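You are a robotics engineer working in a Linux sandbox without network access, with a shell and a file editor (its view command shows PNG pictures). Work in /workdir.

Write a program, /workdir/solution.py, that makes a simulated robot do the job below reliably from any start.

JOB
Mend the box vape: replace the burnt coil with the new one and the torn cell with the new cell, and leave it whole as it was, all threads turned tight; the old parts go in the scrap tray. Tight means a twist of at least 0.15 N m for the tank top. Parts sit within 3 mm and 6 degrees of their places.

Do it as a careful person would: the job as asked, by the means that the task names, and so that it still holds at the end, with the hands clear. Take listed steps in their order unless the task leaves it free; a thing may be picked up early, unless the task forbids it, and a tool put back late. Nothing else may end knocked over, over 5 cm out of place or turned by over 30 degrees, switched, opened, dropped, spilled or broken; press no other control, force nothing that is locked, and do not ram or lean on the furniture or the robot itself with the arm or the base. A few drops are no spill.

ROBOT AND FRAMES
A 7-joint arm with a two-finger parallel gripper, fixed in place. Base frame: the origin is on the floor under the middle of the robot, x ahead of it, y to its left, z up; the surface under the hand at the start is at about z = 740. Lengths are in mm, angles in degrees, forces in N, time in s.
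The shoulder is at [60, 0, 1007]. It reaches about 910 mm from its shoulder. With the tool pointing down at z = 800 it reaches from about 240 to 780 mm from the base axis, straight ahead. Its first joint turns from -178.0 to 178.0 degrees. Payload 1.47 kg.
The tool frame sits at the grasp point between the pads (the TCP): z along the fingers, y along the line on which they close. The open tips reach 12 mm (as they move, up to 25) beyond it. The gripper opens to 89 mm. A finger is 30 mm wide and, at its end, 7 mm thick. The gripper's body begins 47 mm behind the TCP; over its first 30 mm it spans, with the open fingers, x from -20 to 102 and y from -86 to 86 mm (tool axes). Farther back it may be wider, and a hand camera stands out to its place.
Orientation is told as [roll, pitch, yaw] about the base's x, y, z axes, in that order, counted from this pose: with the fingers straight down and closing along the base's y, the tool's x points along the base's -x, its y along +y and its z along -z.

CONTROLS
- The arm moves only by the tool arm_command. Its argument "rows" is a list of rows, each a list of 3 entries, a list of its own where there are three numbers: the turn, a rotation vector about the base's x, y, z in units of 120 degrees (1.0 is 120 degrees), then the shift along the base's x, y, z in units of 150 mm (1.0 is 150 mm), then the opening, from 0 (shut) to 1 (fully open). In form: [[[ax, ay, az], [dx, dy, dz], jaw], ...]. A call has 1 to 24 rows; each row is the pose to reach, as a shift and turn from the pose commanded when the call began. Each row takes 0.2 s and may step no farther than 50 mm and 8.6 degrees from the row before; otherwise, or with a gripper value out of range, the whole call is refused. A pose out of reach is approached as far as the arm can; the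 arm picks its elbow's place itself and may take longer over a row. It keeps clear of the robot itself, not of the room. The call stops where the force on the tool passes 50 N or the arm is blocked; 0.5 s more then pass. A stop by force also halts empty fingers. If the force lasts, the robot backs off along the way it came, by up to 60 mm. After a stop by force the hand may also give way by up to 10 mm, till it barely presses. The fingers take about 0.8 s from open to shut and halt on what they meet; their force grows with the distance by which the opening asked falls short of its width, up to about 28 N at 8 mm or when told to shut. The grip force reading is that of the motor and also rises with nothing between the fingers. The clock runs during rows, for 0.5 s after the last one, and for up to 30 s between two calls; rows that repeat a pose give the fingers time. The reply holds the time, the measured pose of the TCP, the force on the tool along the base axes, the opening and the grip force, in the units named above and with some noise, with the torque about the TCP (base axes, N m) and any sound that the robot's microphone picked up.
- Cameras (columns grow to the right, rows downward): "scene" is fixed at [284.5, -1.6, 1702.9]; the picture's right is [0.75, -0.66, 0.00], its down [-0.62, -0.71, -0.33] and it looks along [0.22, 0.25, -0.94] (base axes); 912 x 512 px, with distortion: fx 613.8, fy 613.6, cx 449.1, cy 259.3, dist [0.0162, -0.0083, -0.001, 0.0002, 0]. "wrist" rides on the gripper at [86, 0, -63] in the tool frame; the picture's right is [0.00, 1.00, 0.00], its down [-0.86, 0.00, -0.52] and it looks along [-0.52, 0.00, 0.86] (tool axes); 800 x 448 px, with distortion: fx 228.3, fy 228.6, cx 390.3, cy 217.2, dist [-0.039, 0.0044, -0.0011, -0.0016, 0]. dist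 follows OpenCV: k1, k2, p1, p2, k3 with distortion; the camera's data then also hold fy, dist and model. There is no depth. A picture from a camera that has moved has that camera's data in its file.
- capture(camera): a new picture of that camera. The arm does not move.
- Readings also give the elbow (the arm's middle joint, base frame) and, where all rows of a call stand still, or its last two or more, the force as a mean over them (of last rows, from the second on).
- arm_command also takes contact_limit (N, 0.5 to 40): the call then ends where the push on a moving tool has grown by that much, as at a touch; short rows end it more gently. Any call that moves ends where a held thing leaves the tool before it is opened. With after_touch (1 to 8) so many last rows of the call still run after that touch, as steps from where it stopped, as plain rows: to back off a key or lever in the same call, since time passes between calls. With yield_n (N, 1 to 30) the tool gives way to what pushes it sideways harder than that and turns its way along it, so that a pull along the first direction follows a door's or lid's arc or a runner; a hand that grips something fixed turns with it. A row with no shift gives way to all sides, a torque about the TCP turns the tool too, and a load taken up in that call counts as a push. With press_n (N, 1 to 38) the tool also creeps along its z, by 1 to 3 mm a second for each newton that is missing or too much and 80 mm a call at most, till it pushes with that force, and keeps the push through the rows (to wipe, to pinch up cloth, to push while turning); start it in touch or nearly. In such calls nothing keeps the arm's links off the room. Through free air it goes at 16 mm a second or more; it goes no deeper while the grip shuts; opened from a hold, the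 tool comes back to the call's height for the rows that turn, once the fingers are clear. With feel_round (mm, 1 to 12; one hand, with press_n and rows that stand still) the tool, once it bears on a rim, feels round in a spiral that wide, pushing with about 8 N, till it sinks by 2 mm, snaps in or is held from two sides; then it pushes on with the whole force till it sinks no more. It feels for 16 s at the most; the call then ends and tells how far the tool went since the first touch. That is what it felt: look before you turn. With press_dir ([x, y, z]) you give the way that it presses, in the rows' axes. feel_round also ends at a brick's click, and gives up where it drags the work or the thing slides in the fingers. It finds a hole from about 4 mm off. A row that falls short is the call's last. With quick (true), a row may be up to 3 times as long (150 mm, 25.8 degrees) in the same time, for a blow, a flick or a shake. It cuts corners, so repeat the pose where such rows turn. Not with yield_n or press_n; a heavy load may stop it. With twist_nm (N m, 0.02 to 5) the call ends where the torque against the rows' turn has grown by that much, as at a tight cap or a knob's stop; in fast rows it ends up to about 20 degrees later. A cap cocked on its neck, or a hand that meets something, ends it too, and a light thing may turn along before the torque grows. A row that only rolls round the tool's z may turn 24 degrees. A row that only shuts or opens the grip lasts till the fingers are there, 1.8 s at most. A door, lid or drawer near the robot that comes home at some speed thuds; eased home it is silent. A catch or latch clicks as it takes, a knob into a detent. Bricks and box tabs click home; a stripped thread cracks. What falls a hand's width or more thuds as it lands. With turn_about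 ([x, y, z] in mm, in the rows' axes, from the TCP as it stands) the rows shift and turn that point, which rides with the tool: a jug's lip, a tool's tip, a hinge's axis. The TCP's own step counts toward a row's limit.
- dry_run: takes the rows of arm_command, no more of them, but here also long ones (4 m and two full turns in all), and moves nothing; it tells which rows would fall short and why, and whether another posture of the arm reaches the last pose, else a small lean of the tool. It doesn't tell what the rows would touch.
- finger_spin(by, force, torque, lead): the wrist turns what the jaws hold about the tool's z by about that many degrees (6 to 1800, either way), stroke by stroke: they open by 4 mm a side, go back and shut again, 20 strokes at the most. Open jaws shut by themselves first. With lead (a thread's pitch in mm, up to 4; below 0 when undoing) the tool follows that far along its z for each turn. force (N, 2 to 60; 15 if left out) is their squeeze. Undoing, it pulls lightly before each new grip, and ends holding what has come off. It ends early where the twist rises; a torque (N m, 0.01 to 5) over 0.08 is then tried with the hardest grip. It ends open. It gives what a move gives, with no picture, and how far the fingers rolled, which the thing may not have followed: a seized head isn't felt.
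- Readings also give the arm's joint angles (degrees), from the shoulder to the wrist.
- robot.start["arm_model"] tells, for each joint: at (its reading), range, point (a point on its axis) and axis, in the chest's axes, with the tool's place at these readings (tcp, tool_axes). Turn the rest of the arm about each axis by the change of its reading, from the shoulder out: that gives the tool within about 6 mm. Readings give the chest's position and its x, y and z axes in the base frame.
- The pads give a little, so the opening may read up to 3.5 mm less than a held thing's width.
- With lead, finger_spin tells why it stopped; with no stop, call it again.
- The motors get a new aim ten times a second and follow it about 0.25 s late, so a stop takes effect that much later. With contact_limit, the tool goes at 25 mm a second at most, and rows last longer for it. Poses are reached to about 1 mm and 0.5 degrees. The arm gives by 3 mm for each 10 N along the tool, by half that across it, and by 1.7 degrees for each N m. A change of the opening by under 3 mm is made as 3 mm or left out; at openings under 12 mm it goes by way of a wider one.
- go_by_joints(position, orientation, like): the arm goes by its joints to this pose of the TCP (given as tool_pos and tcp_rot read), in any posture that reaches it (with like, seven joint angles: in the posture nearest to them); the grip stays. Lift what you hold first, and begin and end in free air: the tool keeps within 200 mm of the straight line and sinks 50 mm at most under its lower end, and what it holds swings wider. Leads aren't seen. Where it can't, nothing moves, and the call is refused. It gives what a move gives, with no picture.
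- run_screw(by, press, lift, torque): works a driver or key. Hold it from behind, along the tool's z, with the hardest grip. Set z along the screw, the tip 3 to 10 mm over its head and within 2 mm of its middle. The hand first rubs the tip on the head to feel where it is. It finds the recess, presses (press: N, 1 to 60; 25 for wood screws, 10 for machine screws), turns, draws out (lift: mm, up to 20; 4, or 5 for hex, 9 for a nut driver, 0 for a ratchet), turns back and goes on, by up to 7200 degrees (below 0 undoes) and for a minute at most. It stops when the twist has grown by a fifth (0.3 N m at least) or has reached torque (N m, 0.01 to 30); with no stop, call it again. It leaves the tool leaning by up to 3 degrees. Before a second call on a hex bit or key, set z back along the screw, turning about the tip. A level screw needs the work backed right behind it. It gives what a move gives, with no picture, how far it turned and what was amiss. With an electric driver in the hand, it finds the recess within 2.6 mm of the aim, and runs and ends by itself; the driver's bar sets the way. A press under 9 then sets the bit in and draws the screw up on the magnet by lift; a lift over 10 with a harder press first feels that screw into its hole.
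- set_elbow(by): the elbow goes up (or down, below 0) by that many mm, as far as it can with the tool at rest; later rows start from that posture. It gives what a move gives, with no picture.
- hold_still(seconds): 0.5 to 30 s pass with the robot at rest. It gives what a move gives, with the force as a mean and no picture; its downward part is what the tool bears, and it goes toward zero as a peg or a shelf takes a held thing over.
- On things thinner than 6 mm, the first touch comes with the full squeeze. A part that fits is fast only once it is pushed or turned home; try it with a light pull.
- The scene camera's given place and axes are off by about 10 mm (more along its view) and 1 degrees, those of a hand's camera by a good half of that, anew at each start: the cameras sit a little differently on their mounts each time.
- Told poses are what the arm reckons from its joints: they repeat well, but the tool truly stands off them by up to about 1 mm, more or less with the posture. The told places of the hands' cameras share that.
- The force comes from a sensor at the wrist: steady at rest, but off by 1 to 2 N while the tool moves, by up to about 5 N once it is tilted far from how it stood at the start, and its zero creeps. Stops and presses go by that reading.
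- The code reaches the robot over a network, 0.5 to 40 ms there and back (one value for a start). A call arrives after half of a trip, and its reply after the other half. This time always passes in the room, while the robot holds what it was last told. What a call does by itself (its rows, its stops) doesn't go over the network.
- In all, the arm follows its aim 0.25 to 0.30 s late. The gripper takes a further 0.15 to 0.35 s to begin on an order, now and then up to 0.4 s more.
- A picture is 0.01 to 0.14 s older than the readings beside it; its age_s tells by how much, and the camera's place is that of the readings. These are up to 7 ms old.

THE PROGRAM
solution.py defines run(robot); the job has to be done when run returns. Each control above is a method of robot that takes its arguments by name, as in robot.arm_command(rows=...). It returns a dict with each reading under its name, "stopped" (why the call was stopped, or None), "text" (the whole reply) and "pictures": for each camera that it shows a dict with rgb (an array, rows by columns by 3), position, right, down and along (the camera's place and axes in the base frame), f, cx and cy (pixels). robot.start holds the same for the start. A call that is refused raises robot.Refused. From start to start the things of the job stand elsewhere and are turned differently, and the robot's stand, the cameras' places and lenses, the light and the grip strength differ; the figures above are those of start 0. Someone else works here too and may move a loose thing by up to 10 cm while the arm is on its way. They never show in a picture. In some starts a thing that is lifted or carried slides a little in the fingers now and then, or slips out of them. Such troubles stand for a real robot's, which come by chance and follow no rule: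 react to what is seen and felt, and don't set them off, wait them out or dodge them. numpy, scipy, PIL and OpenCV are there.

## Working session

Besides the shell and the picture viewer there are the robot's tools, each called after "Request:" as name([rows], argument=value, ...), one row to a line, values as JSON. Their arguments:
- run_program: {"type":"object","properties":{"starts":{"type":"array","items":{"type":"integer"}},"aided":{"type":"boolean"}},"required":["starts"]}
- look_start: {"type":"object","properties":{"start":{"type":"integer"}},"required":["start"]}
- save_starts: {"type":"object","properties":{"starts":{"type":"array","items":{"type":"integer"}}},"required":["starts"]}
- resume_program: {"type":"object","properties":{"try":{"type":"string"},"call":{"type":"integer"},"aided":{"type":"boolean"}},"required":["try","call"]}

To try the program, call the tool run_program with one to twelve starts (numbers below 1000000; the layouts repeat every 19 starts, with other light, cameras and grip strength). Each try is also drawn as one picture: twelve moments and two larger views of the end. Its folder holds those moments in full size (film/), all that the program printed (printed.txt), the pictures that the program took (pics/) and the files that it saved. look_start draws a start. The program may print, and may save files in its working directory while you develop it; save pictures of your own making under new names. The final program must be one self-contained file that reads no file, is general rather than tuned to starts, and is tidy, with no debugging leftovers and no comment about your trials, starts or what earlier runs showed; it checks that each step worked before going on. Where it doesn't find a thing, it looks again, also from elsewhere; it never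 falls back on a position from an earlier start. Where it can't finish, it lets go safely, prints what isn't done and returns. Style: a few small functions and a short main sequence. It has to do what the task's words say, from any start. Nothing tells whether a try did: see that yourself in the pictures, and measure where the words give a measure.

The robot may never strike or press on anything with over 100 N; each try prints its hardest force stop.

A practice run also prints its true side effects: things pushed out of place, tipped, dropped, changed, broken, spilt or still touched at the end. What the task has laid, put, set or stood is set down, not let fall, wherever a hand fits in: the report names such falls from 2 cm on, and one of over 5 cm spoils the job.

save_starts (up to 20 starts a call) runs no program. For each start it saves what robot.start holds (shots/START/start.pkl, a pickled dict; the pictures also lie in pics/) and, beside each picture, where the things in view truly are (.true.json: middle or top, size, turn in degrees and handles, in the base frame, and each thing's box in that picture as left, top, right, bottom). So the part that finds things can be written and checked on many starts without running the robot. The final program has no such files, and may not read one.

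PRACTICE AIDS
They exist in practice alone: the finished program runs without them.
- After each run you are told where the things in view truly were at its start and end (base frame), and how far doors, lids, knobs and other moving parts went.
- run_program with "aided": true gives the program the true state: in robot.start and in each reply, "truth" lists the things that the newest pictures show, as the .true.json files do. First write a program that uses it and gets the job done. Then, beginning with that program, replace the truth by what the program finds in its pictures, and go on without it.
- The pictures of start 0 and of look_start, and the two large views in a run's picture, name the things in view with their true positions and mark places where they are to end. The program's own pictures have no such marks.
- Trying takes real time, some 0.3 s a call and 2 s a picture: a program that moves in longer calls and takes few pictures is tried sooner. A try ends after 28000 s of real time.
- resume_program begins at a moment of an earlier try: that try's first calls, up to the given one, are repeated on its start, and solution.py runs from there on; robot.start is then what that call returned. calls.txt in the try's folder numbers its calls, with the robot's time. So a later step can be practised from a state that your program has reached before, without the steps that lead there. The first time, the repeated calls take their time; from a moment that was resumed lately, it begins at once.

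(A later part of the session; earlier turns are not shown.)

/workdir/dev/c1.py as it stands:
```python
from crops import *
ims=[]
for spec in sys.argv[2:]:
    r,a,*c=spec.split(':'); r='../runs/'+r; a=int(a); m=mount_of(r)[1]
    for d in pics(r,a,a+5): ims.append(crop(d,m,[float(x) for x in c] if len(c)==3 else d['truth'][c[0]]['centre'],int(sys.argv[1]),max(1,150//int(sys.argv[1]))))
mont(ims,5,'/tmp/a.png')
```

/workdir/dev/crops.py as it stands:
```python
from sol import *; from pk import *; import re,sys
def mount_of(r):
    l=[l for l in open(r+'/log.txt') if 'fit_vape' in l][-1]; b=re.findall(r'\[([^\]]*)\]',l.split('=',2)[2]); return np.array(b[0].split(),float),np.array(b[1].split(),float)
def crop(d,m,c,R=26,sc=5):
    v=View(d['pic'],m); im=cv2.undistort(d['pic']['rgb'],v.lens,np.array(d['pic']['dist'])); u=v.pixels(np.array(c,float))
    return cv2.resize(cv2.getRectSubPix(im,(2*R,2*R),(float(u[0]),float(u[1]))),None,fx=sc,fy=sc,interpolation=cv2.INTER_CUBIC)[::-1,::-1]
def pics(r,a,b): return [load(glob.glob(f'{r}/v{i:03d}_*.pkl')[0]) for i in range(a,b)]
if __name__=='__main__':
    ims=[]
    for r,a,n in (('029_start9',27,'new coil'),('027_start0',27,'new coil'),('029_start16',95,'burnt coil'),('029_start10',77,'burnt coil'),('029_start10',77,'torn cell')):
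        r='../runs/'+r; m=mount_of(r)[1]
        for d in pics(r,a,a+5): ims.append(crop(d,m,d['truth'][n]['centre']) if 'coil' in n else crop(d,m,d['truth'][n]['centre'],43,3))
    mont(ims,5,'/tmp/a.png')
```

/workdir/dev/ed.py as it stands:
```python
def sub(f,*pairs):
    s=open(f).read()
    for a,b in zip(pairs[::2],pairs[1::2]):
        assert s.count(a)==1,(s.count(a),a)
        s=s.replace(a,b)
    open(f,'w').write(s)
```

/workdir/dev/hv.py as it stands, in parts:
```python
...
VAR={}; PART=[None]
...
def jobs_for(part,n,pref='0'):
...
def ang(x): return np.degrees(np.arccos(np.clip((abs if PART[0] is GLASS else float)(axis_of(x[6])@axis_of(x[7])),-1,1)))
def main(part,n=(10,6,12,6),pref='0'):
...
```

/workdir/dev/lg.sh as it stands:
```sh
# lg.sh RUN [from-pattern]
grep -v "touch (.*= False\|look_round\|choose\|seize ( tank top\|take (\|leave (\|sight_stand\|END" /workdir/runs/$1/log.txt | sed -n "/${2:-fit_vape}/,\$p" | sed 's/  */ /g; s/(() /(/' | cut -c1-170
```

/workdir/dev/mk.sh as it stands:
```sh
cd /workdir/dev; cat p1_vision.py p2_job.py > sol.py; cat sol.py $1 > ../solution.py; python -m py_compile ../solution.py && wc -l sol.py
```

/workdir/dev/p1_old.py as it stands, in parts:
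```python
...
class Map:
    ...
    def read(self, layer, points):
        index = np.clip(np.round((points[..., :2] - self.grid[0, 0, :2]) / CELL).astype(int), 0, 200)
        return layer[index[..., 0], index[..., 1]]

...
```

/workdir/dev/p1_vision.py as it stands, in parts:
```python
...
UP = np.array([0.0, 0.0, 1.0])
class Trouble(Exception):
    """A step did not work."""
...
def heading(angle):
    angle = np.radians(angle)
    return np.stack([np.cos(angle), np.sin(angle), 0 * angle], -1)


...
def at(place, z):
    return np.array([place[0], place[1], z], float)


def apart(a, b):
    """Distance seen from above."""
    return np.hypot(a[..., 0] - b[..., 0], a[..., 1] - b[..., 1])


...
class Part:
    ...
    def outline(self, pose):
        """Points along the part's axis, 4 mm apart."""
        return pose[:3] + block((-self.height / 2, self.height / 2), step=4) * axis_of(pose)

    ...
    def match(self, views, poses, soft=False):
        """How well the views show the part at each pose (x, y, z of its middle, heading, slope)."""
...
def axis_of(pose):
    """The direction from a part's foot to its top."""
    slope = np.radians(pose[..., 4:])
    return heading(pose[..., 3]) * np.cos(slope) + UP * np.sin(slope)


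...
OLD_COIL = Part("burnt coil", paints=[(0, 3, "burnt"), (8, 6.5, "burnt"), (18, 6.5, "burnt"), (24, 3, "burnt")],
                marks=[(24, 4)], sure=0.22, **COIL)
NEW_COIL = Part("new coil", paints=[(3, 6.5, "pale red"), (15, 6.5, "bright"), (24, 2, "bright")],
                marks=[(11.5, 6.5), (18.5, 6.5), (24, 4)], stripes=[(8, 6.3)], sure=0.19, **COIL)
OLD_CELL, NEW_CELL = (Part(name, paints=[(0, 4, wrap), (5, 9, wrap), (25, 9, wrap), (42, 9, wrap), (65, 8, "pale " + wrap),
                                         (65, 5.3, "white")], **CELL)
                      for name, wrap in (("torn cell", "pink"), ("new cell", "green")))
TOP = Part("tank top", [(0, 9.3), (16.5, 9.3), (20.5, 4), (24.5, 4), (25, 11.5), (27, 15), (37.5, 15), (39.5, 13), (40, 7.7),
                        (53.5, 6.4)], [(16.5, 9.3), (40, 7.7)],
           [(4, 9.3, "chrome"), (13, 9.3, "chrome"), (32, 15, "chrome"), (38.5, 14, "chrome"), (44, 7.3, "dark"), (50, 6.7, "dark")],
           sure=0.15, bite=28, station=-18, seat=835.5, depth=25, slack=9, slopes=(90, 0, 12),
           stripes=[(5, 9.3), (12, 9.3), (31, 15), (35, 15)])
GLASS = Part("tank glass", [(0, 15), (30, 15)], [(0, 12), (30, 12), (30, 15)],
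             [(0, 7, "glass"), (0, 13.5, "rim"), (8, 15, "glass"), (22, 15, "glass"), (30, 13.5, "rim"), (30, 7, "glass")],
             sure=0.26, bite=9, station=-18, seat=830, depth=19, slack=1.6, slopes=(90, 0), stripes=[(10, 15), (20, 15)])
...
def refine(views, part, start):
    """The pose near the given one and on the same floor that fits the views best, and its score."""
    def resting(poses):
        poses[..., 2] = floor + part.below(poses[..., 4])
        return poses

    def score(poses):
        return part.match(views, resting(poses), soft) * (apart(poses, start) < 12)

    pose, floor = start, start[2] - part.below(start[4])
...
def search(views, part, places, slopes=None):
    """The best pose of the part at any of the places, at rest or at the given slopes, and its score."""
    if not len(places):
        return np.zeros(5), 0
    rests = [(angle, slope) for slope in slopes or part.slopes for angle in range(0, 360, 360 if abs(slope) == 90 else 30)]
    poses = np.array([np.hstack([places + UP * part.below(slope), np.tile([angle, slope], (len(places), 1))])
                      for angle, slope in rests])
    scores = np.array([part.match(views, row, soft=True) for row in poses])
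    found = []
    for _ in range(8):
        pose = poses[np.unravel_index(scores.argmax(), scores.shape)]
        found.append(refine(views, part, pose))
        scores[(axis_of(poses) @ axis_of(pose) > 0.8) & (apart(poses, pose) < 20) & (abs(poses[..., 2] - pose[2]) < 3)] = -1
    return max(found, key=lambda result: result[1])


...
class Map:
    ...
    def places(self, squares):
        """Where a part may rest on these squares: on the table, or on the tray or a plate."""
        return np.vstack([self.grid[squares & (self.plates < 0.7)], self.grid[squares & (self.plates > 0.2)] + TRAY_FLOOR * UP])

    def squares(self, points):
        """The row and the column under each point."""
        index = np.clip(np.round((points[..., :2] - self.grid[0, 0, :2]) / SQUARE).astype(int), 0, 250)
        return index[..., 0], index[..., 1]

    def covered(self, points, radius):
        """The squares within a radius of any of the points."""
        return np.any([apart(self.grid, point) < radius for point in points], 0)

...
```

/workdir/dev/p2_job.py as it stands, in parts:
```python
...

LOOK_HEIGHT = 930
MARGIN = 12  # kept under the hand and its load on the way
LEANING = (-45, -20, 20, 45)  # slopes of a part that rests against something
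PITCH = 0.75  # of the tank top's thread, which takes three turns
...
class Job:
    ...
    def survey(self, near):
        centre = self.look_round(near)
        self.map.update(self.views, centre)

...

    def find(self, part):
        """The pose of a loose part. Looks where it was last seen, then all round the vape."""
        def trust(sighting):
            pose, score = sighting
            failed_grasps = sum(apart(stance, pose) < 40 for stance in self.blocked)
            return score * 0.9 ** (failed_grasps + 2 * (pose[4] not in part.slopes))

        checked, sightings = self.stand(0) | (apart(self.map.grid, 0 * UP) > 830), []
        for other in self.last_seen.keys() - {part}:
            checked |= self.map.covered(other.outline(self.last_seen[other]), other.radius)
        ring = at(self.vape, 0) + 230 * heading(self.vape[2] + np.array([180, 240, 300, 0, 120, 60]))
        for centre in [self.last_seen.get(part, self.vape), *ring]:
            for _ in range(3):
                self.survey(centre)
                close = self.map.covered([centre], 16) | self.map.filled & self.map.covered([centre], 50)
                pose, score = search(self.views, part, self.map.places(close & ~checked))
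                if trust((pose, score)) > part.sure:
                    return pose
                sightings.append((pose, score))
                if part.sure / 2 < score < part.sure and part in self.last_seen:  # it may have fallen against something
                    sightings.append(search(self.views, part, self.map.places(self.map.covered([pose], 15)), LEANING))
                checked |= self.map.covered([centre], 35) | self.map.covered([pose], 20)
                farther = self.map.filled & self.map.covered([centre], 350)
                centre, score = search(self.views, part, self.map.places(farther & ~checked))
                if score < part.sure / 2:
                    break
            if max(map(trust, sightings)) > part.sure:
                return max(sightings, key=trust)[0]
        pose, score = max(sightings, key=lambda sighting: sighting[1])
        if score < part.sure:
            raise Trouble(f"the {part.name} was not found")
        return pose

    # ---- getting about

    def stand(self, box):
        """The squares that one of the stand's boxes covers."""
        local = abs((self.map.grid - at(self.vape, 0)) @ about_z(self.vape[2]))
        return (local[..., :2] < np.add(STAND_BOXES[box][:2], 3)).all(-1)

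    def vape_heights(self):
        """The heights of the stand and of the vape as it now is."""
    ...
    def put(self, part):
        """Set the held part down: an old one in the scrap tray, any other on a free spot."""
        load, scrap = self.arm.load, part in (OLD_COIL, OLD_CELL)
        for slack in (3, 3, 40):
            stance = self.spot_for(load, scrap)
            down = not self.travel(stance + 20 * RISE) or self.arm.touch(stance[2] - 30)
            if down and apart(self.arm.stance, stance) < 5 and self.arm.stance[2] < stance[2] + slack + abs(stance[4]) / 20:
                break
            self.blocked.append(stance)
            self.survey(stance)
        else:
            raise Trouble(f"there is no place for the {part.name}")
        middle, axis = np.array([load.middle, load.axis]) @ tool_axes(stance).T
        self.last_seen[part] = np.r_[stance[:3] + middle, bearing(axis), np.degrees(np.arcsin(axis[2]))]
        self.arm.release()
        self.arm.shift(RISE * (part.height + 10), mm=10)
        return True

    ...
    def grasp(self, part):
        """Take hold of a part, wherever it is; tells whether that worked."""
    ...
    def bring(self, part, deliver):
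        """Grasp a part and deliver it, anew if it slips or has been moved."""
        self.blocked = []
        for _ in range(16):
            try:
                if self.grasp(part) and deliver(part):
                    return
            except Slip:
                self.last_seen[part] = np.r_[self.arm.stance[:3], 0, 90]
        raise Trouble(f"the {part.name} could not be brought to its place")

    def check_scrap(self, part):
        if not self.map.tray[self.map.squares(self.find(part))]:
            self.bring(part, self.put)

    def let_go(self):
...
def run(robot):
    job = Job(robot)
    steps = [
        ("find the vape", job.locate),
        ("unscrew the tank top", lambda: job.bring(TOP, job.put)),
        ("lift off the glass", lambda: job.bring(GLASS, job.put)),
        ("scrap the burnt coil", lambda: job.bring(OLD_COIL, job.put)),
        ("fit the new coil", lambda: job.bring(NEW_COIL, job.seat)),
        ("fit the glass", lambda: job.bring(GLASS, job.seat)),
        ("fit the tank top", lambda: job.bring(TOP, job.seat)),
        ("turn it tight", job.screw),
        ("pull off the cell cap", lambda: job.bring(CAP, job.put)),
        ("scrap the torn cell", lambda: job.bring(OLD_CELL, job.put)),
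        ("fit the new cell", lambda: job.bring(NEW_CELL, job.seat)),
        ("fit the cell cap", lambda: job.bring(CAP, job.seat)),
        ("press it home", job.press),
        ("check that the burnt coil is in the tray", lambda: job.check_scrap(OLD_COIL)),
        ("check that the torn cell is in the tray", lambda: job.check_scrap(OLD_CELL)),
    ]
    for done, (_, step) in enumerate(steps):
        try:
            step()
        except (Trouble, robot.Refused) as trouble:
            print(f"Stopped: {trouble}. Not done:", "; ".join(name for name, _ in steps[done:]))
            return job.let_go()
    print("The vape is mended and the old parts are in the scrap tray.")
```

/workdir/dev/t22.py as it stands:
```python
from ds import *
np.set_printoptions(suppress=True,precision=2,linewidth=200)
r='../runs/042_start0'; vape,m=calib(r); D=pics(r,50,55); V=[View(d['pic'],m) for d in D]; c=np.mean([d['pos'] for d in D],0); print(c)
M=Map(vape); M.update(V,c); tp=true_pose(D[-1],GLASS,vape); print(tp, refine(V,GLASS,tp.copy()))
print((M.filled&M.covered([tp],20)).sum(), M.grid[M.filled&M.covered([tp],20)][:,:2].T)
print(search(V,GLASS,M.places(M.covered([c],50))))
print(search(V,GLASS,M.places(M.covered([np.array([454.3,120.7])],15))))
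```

View /tmp/a.png

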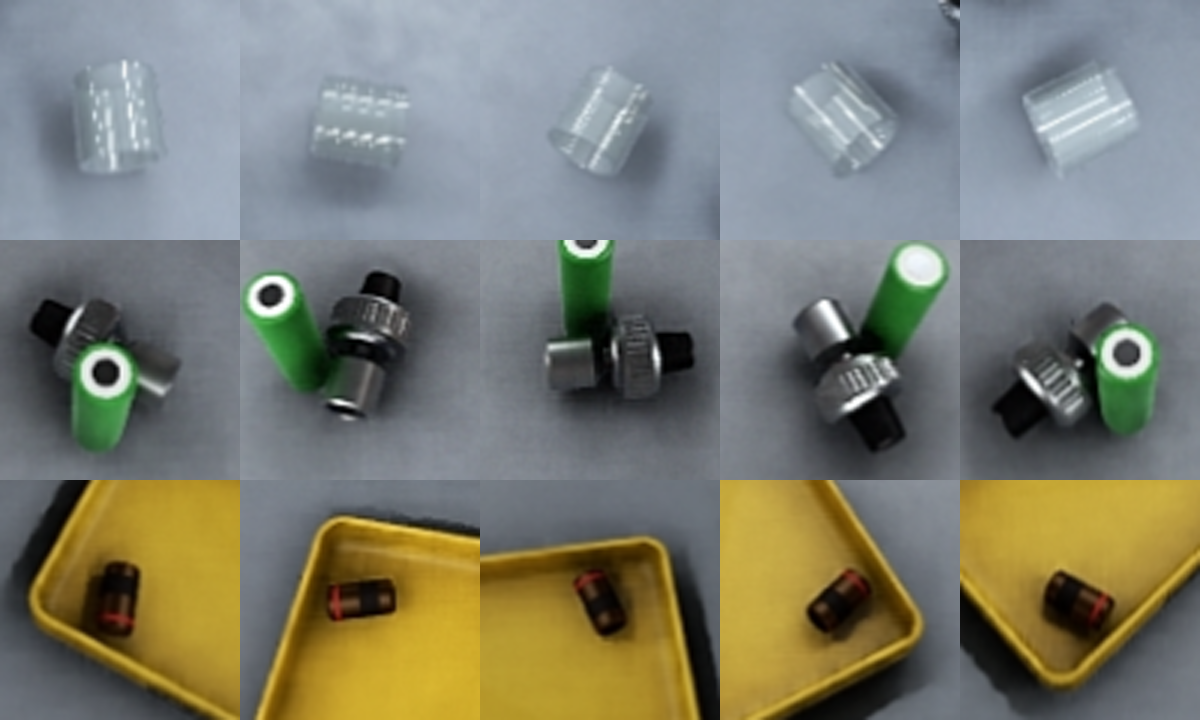

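```bash
cd /workdir/dev; cat > e26.py <<'E'
from ed import sub
sub('p1_vision.py',
'''    found = []
    for _ in range(8):
        pose = poses[np.unravel_index(scores.argmax(), scores.shape)]
        found.append(refine(views, part, pose))
        scores[(axis_of(poses) @ axis_of(pose) > 0.8) & (apart(poses, pose) < 20) & (abs(poses[..., 2] - pose[2]) < 3)] = -1
''','''    found, spacing = [], np.clip(np.sqrt(len(places)) / 2, 7, 20)
    for _ in range(14):
        pose = poses[np.unravel_index(scores.argmax(), scores.shape)]
        found.append(refine(views, part, pose))
        alike = (axis_of(poses) @ axis_of(pose) > 0.8) & (abs(poses[..., 2] - pose[2]) < 3)
        scores[alike & (apart(poses, pose) < spacing)] = -1
''',
'''        return part.match(views, resting(poses), soft) * (apart(poses, start) < 12)
''','''        near = (apart(poses, start) < 12) & (abs(poses[:, 4] - start[4]) < 20)
        return part.match(views, resting(poses), soft) * near
''')
s=open('p2_job.py').read()
a=s.index('    def find(self, part):'); b=s.index('    # ---- getting about')
s=s[:a]+'''    def find(self, part):
        """The pose of a loose part. Looks where it was last seen, then all round the vape."""
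        def trust(sighting):
            pose, score = sighting
            failed_grasps = sum(apart(stance, pose) < 40 for stance in self.blocked)
            return score * 0.9 ** failed_grasps if score > part.sure else 0

        checked, sightings = self.stand(0) | (apart(self.map.grid, 0 * UP) > 830), []
        for other in self.last_seen.keys() - {part}:
            checked |= self.map.covered(other.outline(self.last_seen[other]), other.radius)
        ring = at(self.vape, 0) + 230 * heading(self.vape[2] + np.array([180, 240, 300, 0, 120, 60]))
        expected = self.last_seen.get(part, self.vape)
        for centre in [expected, *ring]:
            for _ in range(3):
                self.survey(centre)
                close = self.map.covered([centre], 16) | self.map.filled & self.map.covered([centre], 50)
                pose, score = search(self.views, part, self.map.places(close & ~checked))
                sightings.append((pose, score))
                if trust(sightings[-1]) > part.sure:
                    return pose
                if part.sure / 2 < score < part.sure and apart(pose, expected) < 80:  # it may lean against something
                    sightings.append(search(self.views, part, self.map.places(self.map.covered([pose], 15)), LEANING))
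                checked |= self.map.covered([centre], 35) | self.map.covered([pose], 20)
                farther = self.map.filled & self.map.covered([centre], 350)
                centre, score = search(self.views, part, self.map.places(farther & ~checked))
                if score < part.sure / 2:
                    break
            if max(map(trust, sightings)) > part.sure:
                break
        if not any(map(trust, sightings)):
            raise Trouble(f"the {part.name} was not found")
        return max(sightings, key=trust)[0]

    def find_spares(self):
        for part in (NEW_COIL, NEW_CELL):
            self.last_seen[part] = self.find(part)

'''+s[b:]
open('p2_job.py','w').write(s)
sub('p2_job.py','LEANING = (-45, -20, 20, 45)','LEANING = (-20, 20)',
'''                if self.grasp(part) and deliver(part):
                    return
''','''                if self.grasp(part) and deliver(part) or len(self.blocked) > 2 and self.scrapped(part):
                    return
''',
'''    def check_scrap(self, part):
        if not self.map.tray[self.map.squares(self.find(part))]:
            self.bring(part, self.put)
''','''    def scrapped(self, part):
        return part in SCRAP and part in self.last_seen and self.map.tray[self.map.squares(self.last_seen[part])]

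    def check_scrap(self):
        for part in SCRAP:
            self.blocked = []
            self.last_seen[part] = self.find(part)
            if not self.scrapped(part):
                self.bring(part, self.put)
''',
'''part in (OLD_COIL, OLD_CELL)''','''part in SCRAP''',
'''LOOK_HEIGHT = 930
''','''SCRAP = (OLD_COIL, OLD_CELL)
LOOK_HEIGHT = 930
''',
'''        ("check that the burnt coil is in the tray", lambda: job.check_scrap(OLD_COIL)),
        ("check that the torn cell is in the tray", lambda: job.check_scrap(OLD_CELL)),
''','''        ("check that the old parts are in the tray", job.check_scrap),
''',
'''        ("find the vape", job.locate),
''','''        ("find the vape", job.locate),
        ("find the new coil and the new cell", job.find_spares),
''')
E
python e26.py; sh mk.sh; python t22.py | tail -2; cat > h5.py <<'E'
from hv import *
import hv
for P in (GLASS,TOP,NEW_COIL):
    VAR.clear(); VAR[P.name]=P; main(P,(16,8,6,6),'037')
E
time python h5.py
```

```text
1110 sol.py
(array([459.71, 119.58, 755.  , -13.17,   0.  ]), np.float64(0.3609241895251854))
(array([459.71, 119.58, 755.  , -13.17,   0.  ]), np.float64(0.3609241895251854))
== tank glass
   L near 31/3.8<4 32<90 36 41 43 44/2.9 47/3.0
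   L far  13 35 35 36 39 41
   S near 37 47 47 51 57
   S far  30 33 33 33 36 36 38
   false 22@237 20@323 20@230 20@337 19@59 17@277 17@107 15@153 15@150 15@94
== tank top
   L near 17 19/6.1 23 23 24/2.2<4 24/2.1 25 26 29 31 33 33 34 34 36
   L far  13/18.3<39 18 18 23 30 31 32 33 34
   S near 20/33.5<90 31 38 44 45 47
   S far  28 32 32 36 39 43
   false 28@63 19@304 15@279 14@316 14@208 14@285 14@318 12@265 11@218 11@166
== new coil
   L near 13<177 28 29 29 30<179 30 31 32 33 34<179 35<180 35<180 37<180 41<178
   L far  23 26<178 28<175 29 30 31 32 34 39<180 40<179
   S near 24 30 31 34 36 44
   S far  31 33 35 35 39 45
   false 16@194 16@124 15@289 15@259 15@233 14@270 14@351 13@113 13@181 13@195
real	6m3.701s
user	10m19.631s
sys	0m3.205s
```

```bash
cd /workdir/dev; cat > h5.py <<'E'
from hv import *
import hv
for P,n in ((GLASS,(16,0,0,0)),(TOP,(16,8,6,6))):
    VAR.clear(); VAR[P.name]=P; PART[0]=P
    R=sum(mp.Pool(2).map(one,jobs_for(P,n,'037'),1),[])
    for x in R:
        if x[3] and x[5]<70 and (ang(x)>20 or x[4]<P.sure+.03) or not x[3] and x[4]>P.sure: print(x)
E
time python h5.py
```

```text
('tank glass', '042_start4', 'v039', True, np.float64(0.31622330012056565), np.float64(40.9169158172998), array([562.93,  85.16, 755.  ,   0.  ,  90.  ]), array([564.,  85., 755.,  89.,   0.]))
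('tank top', '037_start3', 'v012', True, np.float64(0.1732382427457558), np.float64(49.47492094262329), array([ 568.88, -182.88,  754.66,   90.73,   12.  ]), array([ 570.45, -183.37,  754.66,   94.76,   12.  ]))
('tank top', '042_start12', 'v012', False, np.float64(0.1891295757315041), np.float64(303.94493876086096), array([741.87, 248.98, 755.  ,  32.08,   0.  ]), array([442.52, 126.33, 755.  , 111.37,   0.  ]))
('tank top', '039_start8', 'v022', True, np.float64(0.19674360838932803), np.float64(27.976683148650732), array([356.71, 426.14, 755.  , 174.08,   0.  ]), array([390.  , 422.  , 766.75,   0.  ,  90.  ]))
('tank top', '039_start8', 'v022', False, np.float64(0.2803810408471114), np.float64(63.10090075878795), array([354.87, 422.87, 754.66, 164.91,  12.  ]), array([390.  , 422.  , 766.75,   0.  ,  90.  ]))
real	3m49.904s
user	6m41.858s
sys	0m2.022s
```

```bash
cd /workdir/dev; python c1.py 40 "042_start4:39:tank glass" "039_start8:22:tank top"; grep -h "v4[3-9] \|v5[0-6] " ../runs/042_start4/log.txt | sed 's/  */ /g' | grep -v "look_round" | cut -c1-150 | head -30
```

```text
#182 t=321.2 v44 search (() tank glass [120]) = ([563. 84.9 755. 271.2 0. ] 0.35) err [-1. -0.1 0. ] tilt 90
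#183 t=327.5 v44 grasp_for ( tank glass [563. 84.9 755. 271.2 0. ]) = [551.7 68.7 770.3 0. -28. 55.2] 
#186 t=340.2 v44 touch ( 809.12) = False [551.8 69.1 809.4] +0.3
#187 t=340.2 v45 refine (() tank glass [563. 84.9 755. 271.2 0. ]) = ([565.1 86.4 755. 267.7 0. ] 0.24) err [1.1 1.4 0. ] tilt 90
#187 t=340.2 v45 refine (() tank glass [563. 84.9 755. 451.2 0. ]) = ([565.1 86.7 755. 448.4 0. ] 0.30) err [1.1 1.7 0. ] tilt 90
#188 t=344.2 v45 touch ( 770.32) = False [551.9 69. 769.8] +-0.5
#189 t=346.4 v45 held off tank glass [-18.3 1. 27.5]
#189 t=346.4 v45 seize ( tank glass [563. 84.9 755. 271.2 0. ]) = True w 30.8 [-9.9 0. 23. ]
#189 t=346.4 v45 pick ( tank glass) = True 
#189 t=346.4 v45 >> seat ( tank glass)
#189 t=346.4 v45 >> put ( tank glass)
#189 t=346.4 v45 spot_for ( load False) = [486.3 58.4 774.5 0. 62.1 248.4] 
#193 t=358.6 v45 touch ( 744.53) = True [486.3 58.7 785.2] +40.7
#204 t=376.1 v50 spot_for ( load False) = [470.4 58.4 774.5 0. 62.1 248.7] 
#207 t=387.6 v50 touch ( 744.53) = True [470.8 58. 785.4] +40.9
#218 t=404.8 v55 spot_for ( load False) = [449.8 100.9 774.5 0. 62.1 130.9] 
#220 t=412.1 v55 touch ( 744.53) = True [450.3 101.9 785.2] +40.7
```

View /tmp/a.png

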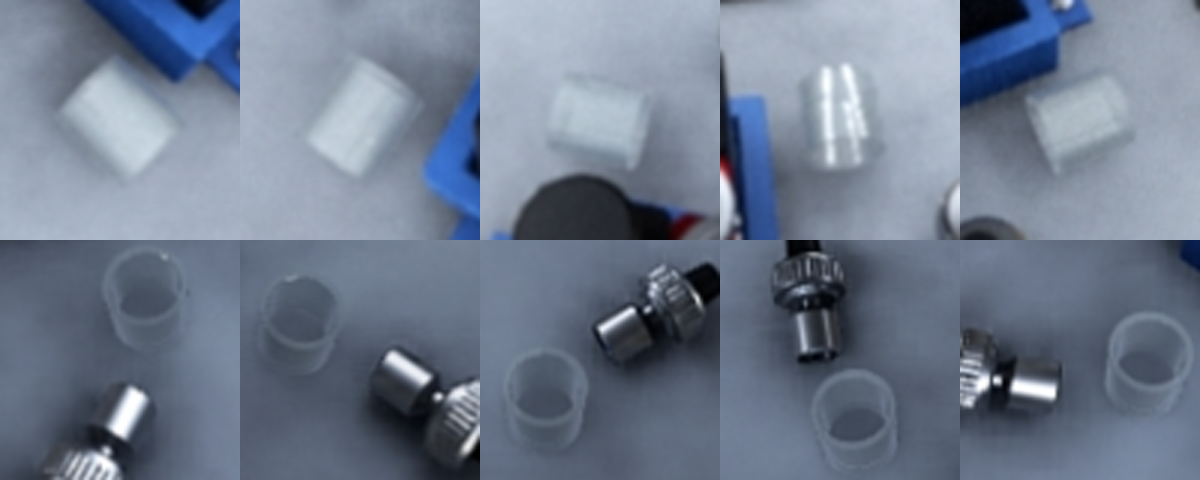

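```bash
cd /workdir/dev; grep -H "left the tool" ../runs/0[2-4]*/log.txt -A1 | grep LOST | sed 's/  */ /g; s/..\/runs\///; s/\/log.txt//' | cut -c1-130 | tail -25; sh mk.sh; (cat sol.py spy.py; echo "N_DROP=3; NEAR=(40,130)"; cat inject.py) > ../solution.py
```

```text
030_start28-#88 t=141.9 v18 LOST tank top [452.0, 219.0, 754.0] tilt 78 tcp [451.8 187.3 916.6]
033_start0-#77 t=123.5 v18 LOST cell cap [428.0, 327.0, 754.0] tilt 171 tcp [368.7 245.7 929.8]
034_start43-#58 t=93.5 v12 LOST tank top [620.0, 192.0, 855.0] tilt 0 tcp [619.9 193.6 919.1]
034_start43-#135 t=235.7 v27 LOST burnt coil [610.0, 61.0, 753.0] tilt 34 tcp [609.6 51.1 823.3]
034_start45-#61 t=101.0 v12 LOST tank top [644.0, -3.0, 762.0] tilt 16 tcp [653. -5.8 820.9]
035_start46-#202 t=342.4 v45 LOST tank top [374.0, 421.0, 754.0] tilt 78 tcp [412.1 431.6 857.6]
035_start53-#391 t=659.8 v72 LOST cell cap [568.0, 218.0, 750.0] tilt 0 tcp [527.2 204.9 847.2]
037_start1-#268 t=455.1 v62 LOST tank top [589.0, 42.0, 754.0] tilt 78 tcp [633.2 61. 900.7]
037_start9-#350 t=592.6 v61 LOST torn cell [619.0, 257.0, 803.0] tilt 0 tcp [620.1 256.9 899.4]
038_start5-#60 t=99.4 v12 LOST tank top [540.0, 222.0, 754.0] tilt 78 tcp [537.4 187.6 819.3]
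038_start5-#455 t=804.7 v90 LOST torn cell [620.0, 156.0, 803.0] tilt 0 tcp [619.5 156.9 885.5]
039_start10-#419 t=714.5 v88 LOST new cell [505.0, 185.0, 749.0] tilt 90 tcp [489.1 157. 798.9]
039_start12-#496 t=903.9 v111 LOST new cell [453.0, 104.0, 749.0] tilt 90 tcp [463. 124.7 786.3]
039_start12-#515 t=943.6 v117 LOST new cell [487.0, 98.0, 749.0] tilt 90 tcp [447.4 93.7 810.4]
039_start7-#297 t=572.1 v82 LOST new coil [624.0, 209.0, 747.0] tilt 90 tcp [611.8 201.9 930.9]
041_start55-#321 t=542.2 v55 LOST torn cell [504.0, 443.0, 803.0] tilt 0 tcp [504.1 443.4 884.4]
042_start5-#140 t=240.7 v33 LOST new coil [517.0, 301.0, 752.0] tilt 0 tcp [539.6 275.8 827.1]
1110 sol.py
```

Request:
run_program(starts=[0,2,7,10,11,12,13,15,16,18], aided=true)

```text
start 0: the program ran to its end; ended at 1232 s after 664 calls; force stops 0; side effects: none; picture: runs/043_start0/film.png
truly, at the start (base frame, mm): new coil middle [487.0, 297.0, 752.0], turned 45.0 degrees; tank glass middle [570.0, 193.0, 845.0], turned -90.0 degrees; new cell middle [602.0, 354.0, 772.0], turned 128.0 degrees; tank top middle [570.0, 193.0, 853.0], turned -90.0 degrees; drip tip middle [570.0, 193.0, 878.0], turned -90.0 degrees; cell cap middle [570.0, 157.0, 831.0], turned -90.0 degrees; scrap top [560.0, -15.0, 744.0], turned -90.0 degrees; box vape middle [570.0, 175.0, 790.0], turned -90.0 degrees; spares holder middle [540.0, 345.0, 753.0], turned -90.0 degrees
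truly, at the end (base frame, mm): tank glass middle [570.0, 193.0, 845.0], turned 79.0 degrees; tank top middle [570.0, 193.0, 853.0], turned 114.0 degrees; drip tip middle [570.0, 193.0, 878.0], turned 114.0 degrees; cell cap middle [570.0, 157.0, 831.0], turned -104.0 degrees; burnt coil middle [560.0, 8.0, 756.0], turned -99.0 degrees; torn cell middle [559.0, -39.0, 776.0], turned -83.0 degrees; scrap top [560.0, -15.0, 744.0], turned -90.0 degrees; scrap tray middle [560.0, -15.0, 750.0], turned -90.0 degrees; box vape middle [570.0, 175.0, 790.0], turned -90.0 degrees; thumb nut middle [550.0, -190.0, 747.0], turned -90.0 degrees; thumb nut middle [490.0, -190.0, 747.0], turned -90.0 degrees; thumb nut middle [610.0, -190.0, 747.0], turned -90.0 degrees; thumb nut middle [670.0, -190.0, 747.0], turned -90.0 degrees; bearing bar middle [535.0, -260.0, 747.0], turned -90.0 degrees; mill hopper middle [670.0, -295.0, 761.0], turned -90.0 degrees; bearing bar middle [535.0, -315.0, 747.0], turned -90.0 degrees
The vape is mended and the old parts are in the scrap tray.

start 2: the program ran to its end; ended at 1322 s after 732 calls; force stops 0; side effects: none; picture: runs/043_start2/film.png
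truly, at the start (base frame, mm): new coil middle [617.0, 287.0, 752.0], turned -41.0 degrees; tank glass middle [570.0, 193.0, 845.0], turned -90.0 degrees; new cell middle [701.0, 387.0, 772.0], turned 18.0 degrees; tank top middle [570.0, 193.0, 853.0], turned -90.0 degrees; drip tip middle [570.0, 193.0, 878.0], turned -90.0 degrees; cell cap middle [570.0, 157.0, 831.0], turned -90.0 degrees; scrap top [560.0, -15.0, 744.0], turned -90.0 degrees; thumb nut middle [490.0, -190.0, 747.0], turned -90.0 degrees; bearing bar middle [535.0, -260.0, 747.0], turned -90.0 degrees; thumb nut middle [550.0, -190.0, 747.0], turned -90.0 degrees; side frame middle [535.0, -375.0, 775.0], turned -90.0 degrees; bearing bar middle [535.0, -315.0, 747.0], turned -90.0 degrees; thumb nut middle [610.0, -190.0, 747.0], turned -90.0 degrees; side frame middle [535.0, -435.0, 775.0], turned -90.0 degrees; mill hopper middle [670.0, -295.0, 761.0], turned -90.0 degrees; scrap tray middle [560.0, -15.0, 750.0], turned -90.0 degrees
truly, at the end (base frame, mm): tank glass middle [570.0, 192.0, 845.0], turned -32.0 degrees; tank top middle [570.0, 192.0, 853.0], turned 103.0 degrees; drip tip middle [570.0, 192.0, 878.0], turned 103.0 degrees; cell cap middle [570.0, 156.0, 831.0], turned -91.0 degrees; burnt coil middle [568.0, -3.0, 756.0], turned 1.0 degrees; torn cell middle [536.0, 13.0, 776.0], turned -99.0 degrees; scrap top [560.0, -15.0, 744.0], turned -90.0 degrees; scrap tray middle [560.0, -15.0, 750.0], turned -90.0 degrees; box vape middle [570.0, 174.0, 790.0], turned -90.0 degrees; thumb nut middle [550.0, -190.0, 747.0], turned -90.0 degrees; thumb nut middle [490.0, -190.0, 747.0], turned -90.0 degrees; vape leaflet middle [793.0, 111.0, 873.0], turned -88.0 degrees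; thumb nut middle [610.0, -190.0, 747.0], turned -90.0 degrees; thumb nut middle [670.0, -190.0, 747.0], turned -90.0 degrees; bearing bar middle [535.0, -260.0, 747.0], turned -90.0 degrees; spares holder middle [539.0, 348.0, 753.0], turned -91.0 degrees
The vape is mended and the old parts are in the scrap tray.

start 7: the program ran to its end; ended at 1088 s after 535 calls; force stops 0; side effects: none; picture: runs/043_start7/film.png
truly, at the start (base frame, mm): new coil middle [394.0, 144.0, 752.0], turned 48.0 degrees; tank glass middle [570.0, 93.0, 845.0], turned -90.0 degrees; new cell middle [507.0, -82.0, 772.0], turned -104.0 degrees; tank top middle [570.0, 93.0, 853.0], turned -90.0 degrees; drip tip middle [570.0, 93.0, 878.0], turned -90.0 degrees; cell cap middle [570.0, 57.0, 831.0], turned -90.0 degrees; scrap top [488.0, 99.0, 744.0], turned -87.0 degrees; spares holder middle [540.0, 245.0, 753.0], turned -90.0 degrees; box vape middle [570.0, 75.0, 790.0], turned -90.0 degrees; scrap tray middle [488.0, 99.0, 750.0], turned -87.0 degrees
truly, at the end (base frame, mm): new coil middle [570.0, 93.0, 837.0], turned -37.0 degrees; tank glass middle [570.0, 92.0, 845.0], turned 75.0 degrees; new cell middle [507.0, -82.0, 772.0], turned -104.0 degrees; tank top middle [723.0, 34.0, 754.0], turned -162.0 degrees; drip tip middle [736.0, 14.0, 759.0], turned -162.0 degrees; cell cap middle [570.0, 56.0, 831.0], turned -90.0 degrees; burnt coil middle [481.0, 102.0, 756.0], turned 152.0 degrees; scrap top [488.0, 99.0, 744.0], turned -87.0 degrees; thumb nut middle [670.0, -290.0, 747.0], turned -90.0 degrees; thumb nut middle [610.0, -290.0, 747.0], turned -90.0 degrees; thumb nut middle [550.0, -290.0, 747.0], turned -90.0 degrees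; thumb nut middle [489.0, -293.0, 747.0], turned -87.0 degrees; mill hopper middle [670.0, -395.0, 761.0], turned -90.0 degrees; bearing bar middle [535.0, -360.0, 747.0], turned -90.0 degrees; vape leaflet middle [847.0, -42.0, 873.0], turned -83.0 degrees; bearing bar middle [535.0, -415.0, 747.0], turned -90.0 degrees
Stopped: the tank top was not found. Not done: fit the tank top; turn it tight; pull off the cell cap; scrap the torn cell; fit the new cell; fit the cell cap; press it home; check that the old parts are in the tray

start 10: the program ran to its end; ended at 1034 s after 587 calls; force stops 0; side effects: none; picture: runs/043_start10/film.png
truly, at the start (base frame, mm): new coil middle [657.0, 270.0, 752.0], turned -120.0 degrees; tank glass middle [670.0, 193.0, 845.0], turned -90.0 degrees; new cell middle [562.0, 289.0, 777.0], turned -103.0 degrees; tank top middle [670.0, 193.0, 853.0], turned -90.0 degrees; drip tip middle [670.0, 193.0, 878.0], turned -90.0 degrees; cell cap middle [670.0, 157.0, 831.0], turned -90.0 degrees; scrap top [660.0, -15.0, 744.0], turned -90.0 degrees; thumb nut middle [590.0, -190.0, 747.0], turned -90.0 degrees; thumb nut middle [650.0, -190.0, 747.0], turned -90.0 degrees; bearing bar middle [635.0, -260.0, 747.0], turned -90.0 degrees; scrap tray middle [660.0, -15.0, 750.0], turned -90.0 degrees
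truly, at the end (base frame, mm): tank glass middle [670.0, 192.0, 845.0], turned 39.0 degrees; tank top middle [670.0, 192.0, 853.0], turned 118.0 degrees; drip tip middle [670.0, 192.0, 878.0], turned 118.0 degrees; cell cap middle [670.0, 156.0, 831.0], turned -102.0 degrees; burnt coil middle [654.0, -5.0, 756.0], turned -84.0 degrees; torn cell middle [654.0, -38.0, 753.0], turned -54.0 degrees; scrap top [660.0, -15.0, 744.0], turned -90.0 degrees; scrap tray middle [660.0, -15.0, 750.0], turned -90.0 degrees; box vape middle [670.0, 174.0, 790.0], turned -90.0 degrees; thumb nut middle [650.0, -190.0, 747.0], turned -90.0 degrees; thumb nut middle [590.0, -190.0, 747.0], turned -90.0 degrees; thumb nut middle [710.0, -190.0, 747.0], turned -90.0 degrees; thumb nut middle [770.0, -190.0, 747.0], turned -90.0 degrees; bearing bar middle [635.0, -260.0, 747.0], turned -90.0 degrees; vape leaflet middle [923.0, 109.0, 873.0], turned -108.0 degrees; mill hopper middle [770.0, -295.0, 761.0], turned -90.0 degrees
The vape is mended and the old parts are in the scrap tray.

start 11: the program ran to its end; ended at 1005 s after 570 calls; force stops 0; side effects: none; picture: runs/043_start11/film.png
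truly, at the start (base frame, mm): new coil middle [496.0, 170.0, 752.0], turned -166.0 degrees; tank glass middle [620.0, 343.0, 845.0], turned -90.0 degrees; new cell middle [565.0, 388.0, 772.0], turned 0.0 degrees; tank top middle [620.0, 343.0, 853.0], turned -90.0 degrees; drip tip middle [620.0, 343.0, 878.0], turned -90.0 degrees; cell cap middle [620.0, 307.0, 831.0], turned -90.0 degrees; scrap top [610.0, 135.0, 744.0], turned -90.0 degrees; thumb nut middle [540.0, -40.0, 747.0], turned -90.0 degrees; thumb nut middle [600.0, -40.0, 747.0], turned -90.0 degrees; bearing bar middle [585.0, -110.0, 747.0], turned -90.0 degrees; scrap tray middle [610.0, 135.0, 750.0], turned -90.0 degrees; bearing bar middle [585.0, -165.0, 747.0], turned -90.0 degrees; thumb nut middle [660.0, -40.0, 747.0], turned -90.0 degrees; side frame middle [585.0, -225.0, 775.0], turned -90.0 degrees
truly, at the end (base frame, mm): tank glass middle [620.0, 342.0, 845.0], turned 8.0 degrees; tank top middle [620.0, 342.0, 853.0], turned 104.0 degrees; drip tip middle [620.0, 342.0, 878.0], turned 104.0 degrees; cell cap middle [620.0, 306.0, 831.0], turned -20.0 degrees; burnt coil middle [610.0, 135.0, 756.0], turned -83.0 degrees; torn cell middle [610.0, 175.0, 753.0], turned -95.0 degrees; scrap top [610.0, 139.0, 744.0], turned -91.0 degrees; scrap tray middle [610.0, 139.0, 750.0], turned -91.0 degrees; box vape middle [620.0, 324.0, 790.0], turned -90.0 degrees; thumb nut middle [660.0, -40.0, 747.0], turned -90.0 degrees; vape leaflet middle [875.0, 287.0, 873.0], turned -106.0 degrees; thumb nut middle [720.0, -40.0, 747.0], turned -90.0 degrees; bearing bar middle [585.0, -110.0, 747.0], turned -90.0 degrees; spares holder middle [590.0, 495.0, 753.0], turned -90.0 degrees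; mill hopper middle [720.0, -145.0, 761.0], turned -90.0 degrees; bearing bar middle [585.0, -165.0, 747.0], turned -90.0 degrees
The vape is mended and the old parts are in the scrap tray.

start 12: the program ran to its end; ended at 1128 s after 611 calls; force stops 0; side effects: none; picture: runs/043_start12/film.png
truly, at the start (base frame, mm): new coil middle [647.0, 353.0, 752.0], turned -109.0 degrees; tank glass middle [570.0, 93.0, 845.0], turned -90.0 degrees; new cell middle [426.0, 110.0, 772.0], turned -131.0 degrees; tank top middle [570.0, 93.0, 853.0], turned -90.0 degrees; drip tip middle [570.0, 93.0, 878.0], turned -90.0 degrees; cell cap middle [570.0, 57.0, 831.0], turned -90.0 degrees; scrap top [560.0, -115.0, 744.0], turned -90.0 degrees; spares holder middle [540.0, 245.0, 753.0], turned -90.0 degrees; box vape middle [570.0, 75.0, 790.0], turned -90.0 degrees
truly, at the end (base frame, mm): tank glass middle [570.0, 93.0, 845.0], turned -76.0 degrees; tank top middle [570.0, 93.0, 853.0], turned 5.0 degrees; drip tip middle [570.0, 93.0, 878.0], turned 5.0 degrees; cell cap middle [570.0, 57.0, 831.0], turned 159.0 degrees; burnt coil middle [562.0, -103.0, 756.0], turned -90.0 degrees; torn cell middle [577.0, -150.0, 776.0], turned -95.0 degrees; scrap top [561.0, -115.0, 744.0], turned -90.0 degrees; scrap tray middle [561.0, -115.0, 750.0], turned -90.0 degrees; thumb nut middle [550.0, -290.0, 747.0], turned -90.0 degrees; thumb nut middle [610.0, -290.0, 747.0], turned -90.0 degrees; box vape middle [570.0, 75.0, 790.0], turned -89.0 degrees; thumb nut middle [490.0, -290.0, 747.0], turned -90.0 degrees; thumb nut middle [670.0, -290.0, 747.0], turned -90.0 degrees; vape leaflet middle [793.0, 21.0, 873.0], turned -96.0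 degrees; bearing bar middle [535.0, -360.0, 747.0], turned -90.0 degrees; mill hopper middle [670.0, -395.0, 761.0], turned -90.0 degrees
The vape is mended and the old parts are in the scrap tray.

start 13: the program ran to its end; ended at 1044 s after 568 calls; force stops 0; side effects: none; picture: runs/043_start13/film.png
truly, at the start (base frame, mm): new coil middle [508.0, 71.0, 752.0], turned 68.0 degrees; tank glass middle [570.0, 143.0, 845.0], turned -90.0 degrees; new cell middle [497.0, 449.0, 772.0], turned 110.0 degrees; tank top middle [570.0, 143.0, 853.0], turned -90.0 degrees; drip tip middle [570.0, 143.0, 878.0], turned -90.0 degrees; cell cap middle [570.0, 107.0, 831.0], turned -90.0 degrees; scrap top [560.0, -65.0, 744.0], turned -90.0 degrees; thumb nut middle [490.0, -240.0, 747.0], turned -90.0 degrees; thumb nut middle [550.0, -240.0, 747.0], turned -90.0 degrees; bearing bar middle [535.0, -310.0, 747.0], turned -90.0 degrees; bearing bar middle [535.0, -365.0, 747.0], turned -90.0 degrees; thumb nut middle [610.0, -240.0, 747.0], turned -90.0 degrees; side frame middle [535.0, -425.0, 775.0], turned -90.0 degrees; scrap tray middle [560.0, -65.0, 750.0], turned -90.0 degrees
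truly, at the end (base frame, mm): tank glass middle [570.0, 143.0, 845.0], turned -145.0 degrees; tank top middle [570.0, 143.0, 853.0], turned 120.0 degrees; drip tip middle [570.0, 143.0, 878.0], turned 120.0 degrees; cell cap middle [570.0, 107.0, 831.0], turned 126.0 degrees; burnt coil middle [550.0, -48.0, 756.0], turned -94.0 degrees; torn cell middle [588.0, -47.0, 753.0], turned 166.0 degrees; scrap top [568.0, -64.0, 744.0], turned -91.0 degrees; scrap tray middle [568.0, -64.0, 750.0], turned -91.0 degrees; box vape middle [570.0, 125.0, 790.0], turned -90.0 degrees; thumb nut middle [550.0, -240.0, 747.0], turned -90.0 degrees; thumb nut middle [610.0, -240.0, 747.0], turned -90.0 degrees; thumb nut middle [490.0, -240.0, 747.0], turned -90.0 degrees; thumb nut middle [670.0, -240.0, 747.0], turned -90.0 degrees; vape leaflet middle [800.0, 137.0, 873.0], turned -76.0 degrees; bearing bar middle [535.0, -310.0, 747.0], turned -90.0 degrees; mill hopper middle [670.0, -345.0, 761.0], turned -90.0 degrees
The vape is mended and the old parts are in the scrap tray.

start 15: the program ran to its end; ended at 1195 s after 650 calls; force stops 0; side effects: none; picture: runs/043_start15/film.png
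truly, at the start (base frame, mm): new coil middle [514.0, 380.0, 752.0], turned -148.0 degrees; tank glass middle [620.0, 193.0, 845.0], turned -90.0 degrees; new cell middle [597.0, 434.0, 772.0], turned -14.0 degrees; tank top middle [620.0, 193.0, 853.0], turned -90.0 degrees; drip tip middle [620.0, 193.0, 878.0], turned -90.0 degrees; cell cap middle [620.0, 157.0, 831.0], turned -90.0 degrees; scrap top [610.0, -15.0, 744.0], turned -90.0 degrees; spares holder middle [590.0, 345.0, 753.0], turned -90.0 degrees; box vape middle [620.0, 175.0, 790.0], turned -90.0 degrees
truly, at the end (base frame, mm): tank glass middle [620.0, 192.0, 845.0], turned -140.0 degrees; tank top middle [620.0, 192.0, 853.0], turned 117.0 degrees; drip tip middle [620.0, 192.0, 878.0], turned 117.0 degrees; cell cap middle [620.0, 156.0, 831.0], turned -109.0 degrees; burnt coil middle [603.0, 6.0, 756.0], turned -99.0 degrees; torn cell middle [618.0, -43.0, 776.0], turned -52.0 degrees; scrap top [610.0, -15.0, 744.0], turned -90.0 degrees; scrap tray middle [610.0, -15.0, 750.0], turned -90.0 degrees; box vape middle [620.0, 174.0, 790.0], turned -90.0 degrees; thumb nut middle [600.0, -190.0, 747.0], turned -90.0 degrees; thumb nut middle [660.0, -190.0, 747.0], turned -90.0 degrees; thumb nut middle [540.0, -190.0, 747.0], turned -90.0 degrees; thumb nut middle [720.0, -190.0, 747.0], turned -90.0 degrees; vape leaflet middle [832.0, 148.0, 873.0], turned -79.0 degrees; bearing bar middle [585.0, -260.0, 747.0], turned -90.0 degrees; mill hopper middle [720.0, -295.0, 761.0], turned -90.0 degrees
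The vape is mended and the old parts are in the scrap tray.

start 16: the program ran to its end; ended at 1353 s after 716 calls; force stops 0; side effects: none; picture: runs/043_start16/film.png
truly, at the start (base frame, mm): new coil middle [620.0, 344.0, 752.0], turned 152.0 degrees; tank glass middle [570.0, 293.0, 845.0], turned -90.0 degrees; new cell middle [417.0, 335.0, 749.0], turned -55.0 degrees; tank top middle [570.0, 293.0, 853.0], turned -90.0 degrees; drip tip middle [570.0, 293.0, 878.0], turned -90.0 degrees; cell cap middle [570.0, 257.0, 831.0], turned -90.0 degrees; scrap top [560.0, 85.0, 744.0], turned -90.0 degrees; spares holder middle [480.0, 381.0, 753.0], turned -72.0 degrees; box vape middle [570.0, 275.0, 790.0], turned -90.0 degrees
truly, at the end (base frame, mm): tank glass middle [570.0, 293.0, 845.0], turned 70.0 degrees; tank top middle [570.0, 293.0, 853.0], turned 105.0 degrees; drip tip middle [570.0, 293.0, 878.0], turned 105.0 degrees; cell cap middle [570.0, 257.0, 831.0], turned -162.0 degrees; burnt coil middle [565.0, 105.0, 756.0], turned -31.0 degrees; torn cell middle [547.0, 72.0, 776.0], turned -91.0 degrees; scrap top [561.0, 85.0, 744.0], turned -90.0 degrees; scrap tray middle [561.0, 85.0, 750.0], turned -90.0 degrees; box vape middle [570.0, 275.0, 790.0], turned -90.0 degrees; thumb nut middle [550.0, -90.0, 747.0], turned -90.0 degrees; thumb nut middle [490.0, -90.0, 747.0], turned -90.0 degrees; thumb nut middle [610.0, -90.0, 747.0], turned -90.0 degrees; thumb nut middle [670.0, -90.0, 747.0], turned -90.0 degrees; vape leaflet middle [792.0, 230.0, 873.0], turned -102.0 degrees; bearing bar middle [535.0, -160.0, 747.0], turned -90.0 degrees; spares holder middle [480.0, 381.0, 753.0], turned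 -72.0 degrees
The vape is mended and the old parts are in the scrap tray.

start 18: the program ran to its end; ended at 473 s after 265 calls; force stops 0; side effects: none; picture: runs/043_start18/film.png
truly, at the start (base frame, mm): new coil middle [397.0, 248.0, 752.0], turned 50.0 degrees; tank glass middle [570.0, 93.0, 845.0], turned -90.0 degrees; new cell middle [501.0, 22.0, 772.0], turned 92.0 degrees; tank top middle [570.0, 93.0, 853.0], turned -90.0 degrees; drip tip middle [570.0, 93.0, 878.0], turned -90.0 degrees; cell cap middle [570.0, 57.0, 831.0], turned -90.0 degrees; scrap top [560.0, -115.0, 744.0], turned -90.0 degrees; spares holder middle [540.0, 245.0, 753.0], turned -90.0 degrees; box vape middle [570.0, 75.0, 790.0], turned -90.0 degrees
truly, at the end (base frame, mm): new coil middle [397.0, 248.0, 752.0], turned 50.0 degrees; tank glass middle [424.0, 41.0, 755.0], turned 26.0 degrees; new cell middle [501.0, 22.0, 772.0], turned 92.0 degrees; tank top middle [474.0, 106.0, 760.0], turned 23.0 degrees; drip tip middle [474.0, 106.0, 785.0], turned 23.0 degrees; cell cap middle [570.0, 57.0, 831.0], turned -89.0 degrees; burnt coil middle [547.0, -37.0, 747.0], turned -82.0 degrees; scrap top [560.0, -115.0, 744.0], turned -90.0 degrees; thumb nut middle [610.0, -290.0, 747.0], turned -90.0 degrees; thumb nut middle [550.0, -290.0, 747.0], turned -90.0 degrees; thumb nut middle [670.0, -290.0, 747.0], turned -90.0 degrees; bearing bar middle [535.0, -360.0, 747.0], turned -90.0 degrees; thumb nut middle [490.0, -290.0, 747.0], turned -90.0 degrees; mill hopper middle [670.0, -395.0, 761.0], turned -90.0 degrees; bearing bar middle [535.0, -415.0, 747.0], turned -90.0 degrees; side frame middle [535.0, -475.0, 775.0], turned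 -90.0 degrees
Stopped: the burnt coil was not found. Not done: scrap the burnt coil; fit the new coil; fit the glass; fit the tank top; turn it tight; pull off the cell cap; scrap the torn cell; fit the new cell; fit the cell cap; press it home; check that the old parts are in the tray
```

```bash
cd /workdir/dev; sh mk.sh; cp sol.py ok_043.py; grep -c "DROP\|LOST" ../runs/043*/log.txt | tr '\n' ' '; echo == 7; sh lg.sh 043_start7 "DROP ('tank top', 'seat" | grep -v "search.* 0\.0[0-7])\|refine\|pick (" | cut -c1-150 | head -40; echo == 18;  sh lg.sh 043_start18 "DROP ('burnt" | grep -v "search.* 0\.0[0-7])\|refine\|pick (" | cut -c1-150 | head -8
```

```text
1110 sol.py
../runs/043_start0/log.txt:3 ../runs/043_start10/log.txt:4 ../runs/043_start11/log.txt:3 ../runs/043_start12/log.txt:3 ../runs/043_start13/log.txt:3 ../runs/043_start15/log.txt:3 ../runs/043_start16/log.txt:3 ../runs/043_start18/log.txt:1 ../runs/043_start2/log.txt:3 ../runs/043_start7/log.txt:2 == 7
== 18
#148 t=258.7 v42 DROP ('burnt coil', 'put') [558. -38. 826. 0. 0. 90.]
#161 t=278.4 v47 search (burnt coil [328]) = ([544.5 -37. 746.5 7.9 0. ] 0.20) err [-2.5 0. -0.5] tilt 90
#161 t=278.4 v47 search (burnt coil [72] (-20 20)) = ([546.3 -36.5 747.9 12.3 8.1] 0.21) err [-0.7 0.5 0.9] tilt 90
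#161 t=278.4 v47 search (burnt coil [3080]) = ([530.4 237. 746.5 210.4 0. ] 0.17) err [-16.6 274. -0.5] tilt 90
#171 t=299.1 v52 search (burnt coil [551]) = ([541.1 274.3 756. 0. 90. ] 0.12) err [ -5.9 311.3 9. ] tilt 90
#171 t=299.1 v52 search (burnt coil [1467]) = ([547.9 214.8 750.5 254.5 0. ] 0.11) err [ 0.9 251.8 3.5] tilt 90
#181 t=315.9 v57 search (burnt coil [199]) = ([547.3 215.3 750.5 251.5 0. ] 0.09) err [ 0.3 252.3 3.5] tilt 90
#181 t=315.9 v57 search (burnt coil [1259]) = ([530.3 -41.8 750.5 43.1 0. ] 0.09) err [-16.7 -4.8 3.5] tilt 90
```

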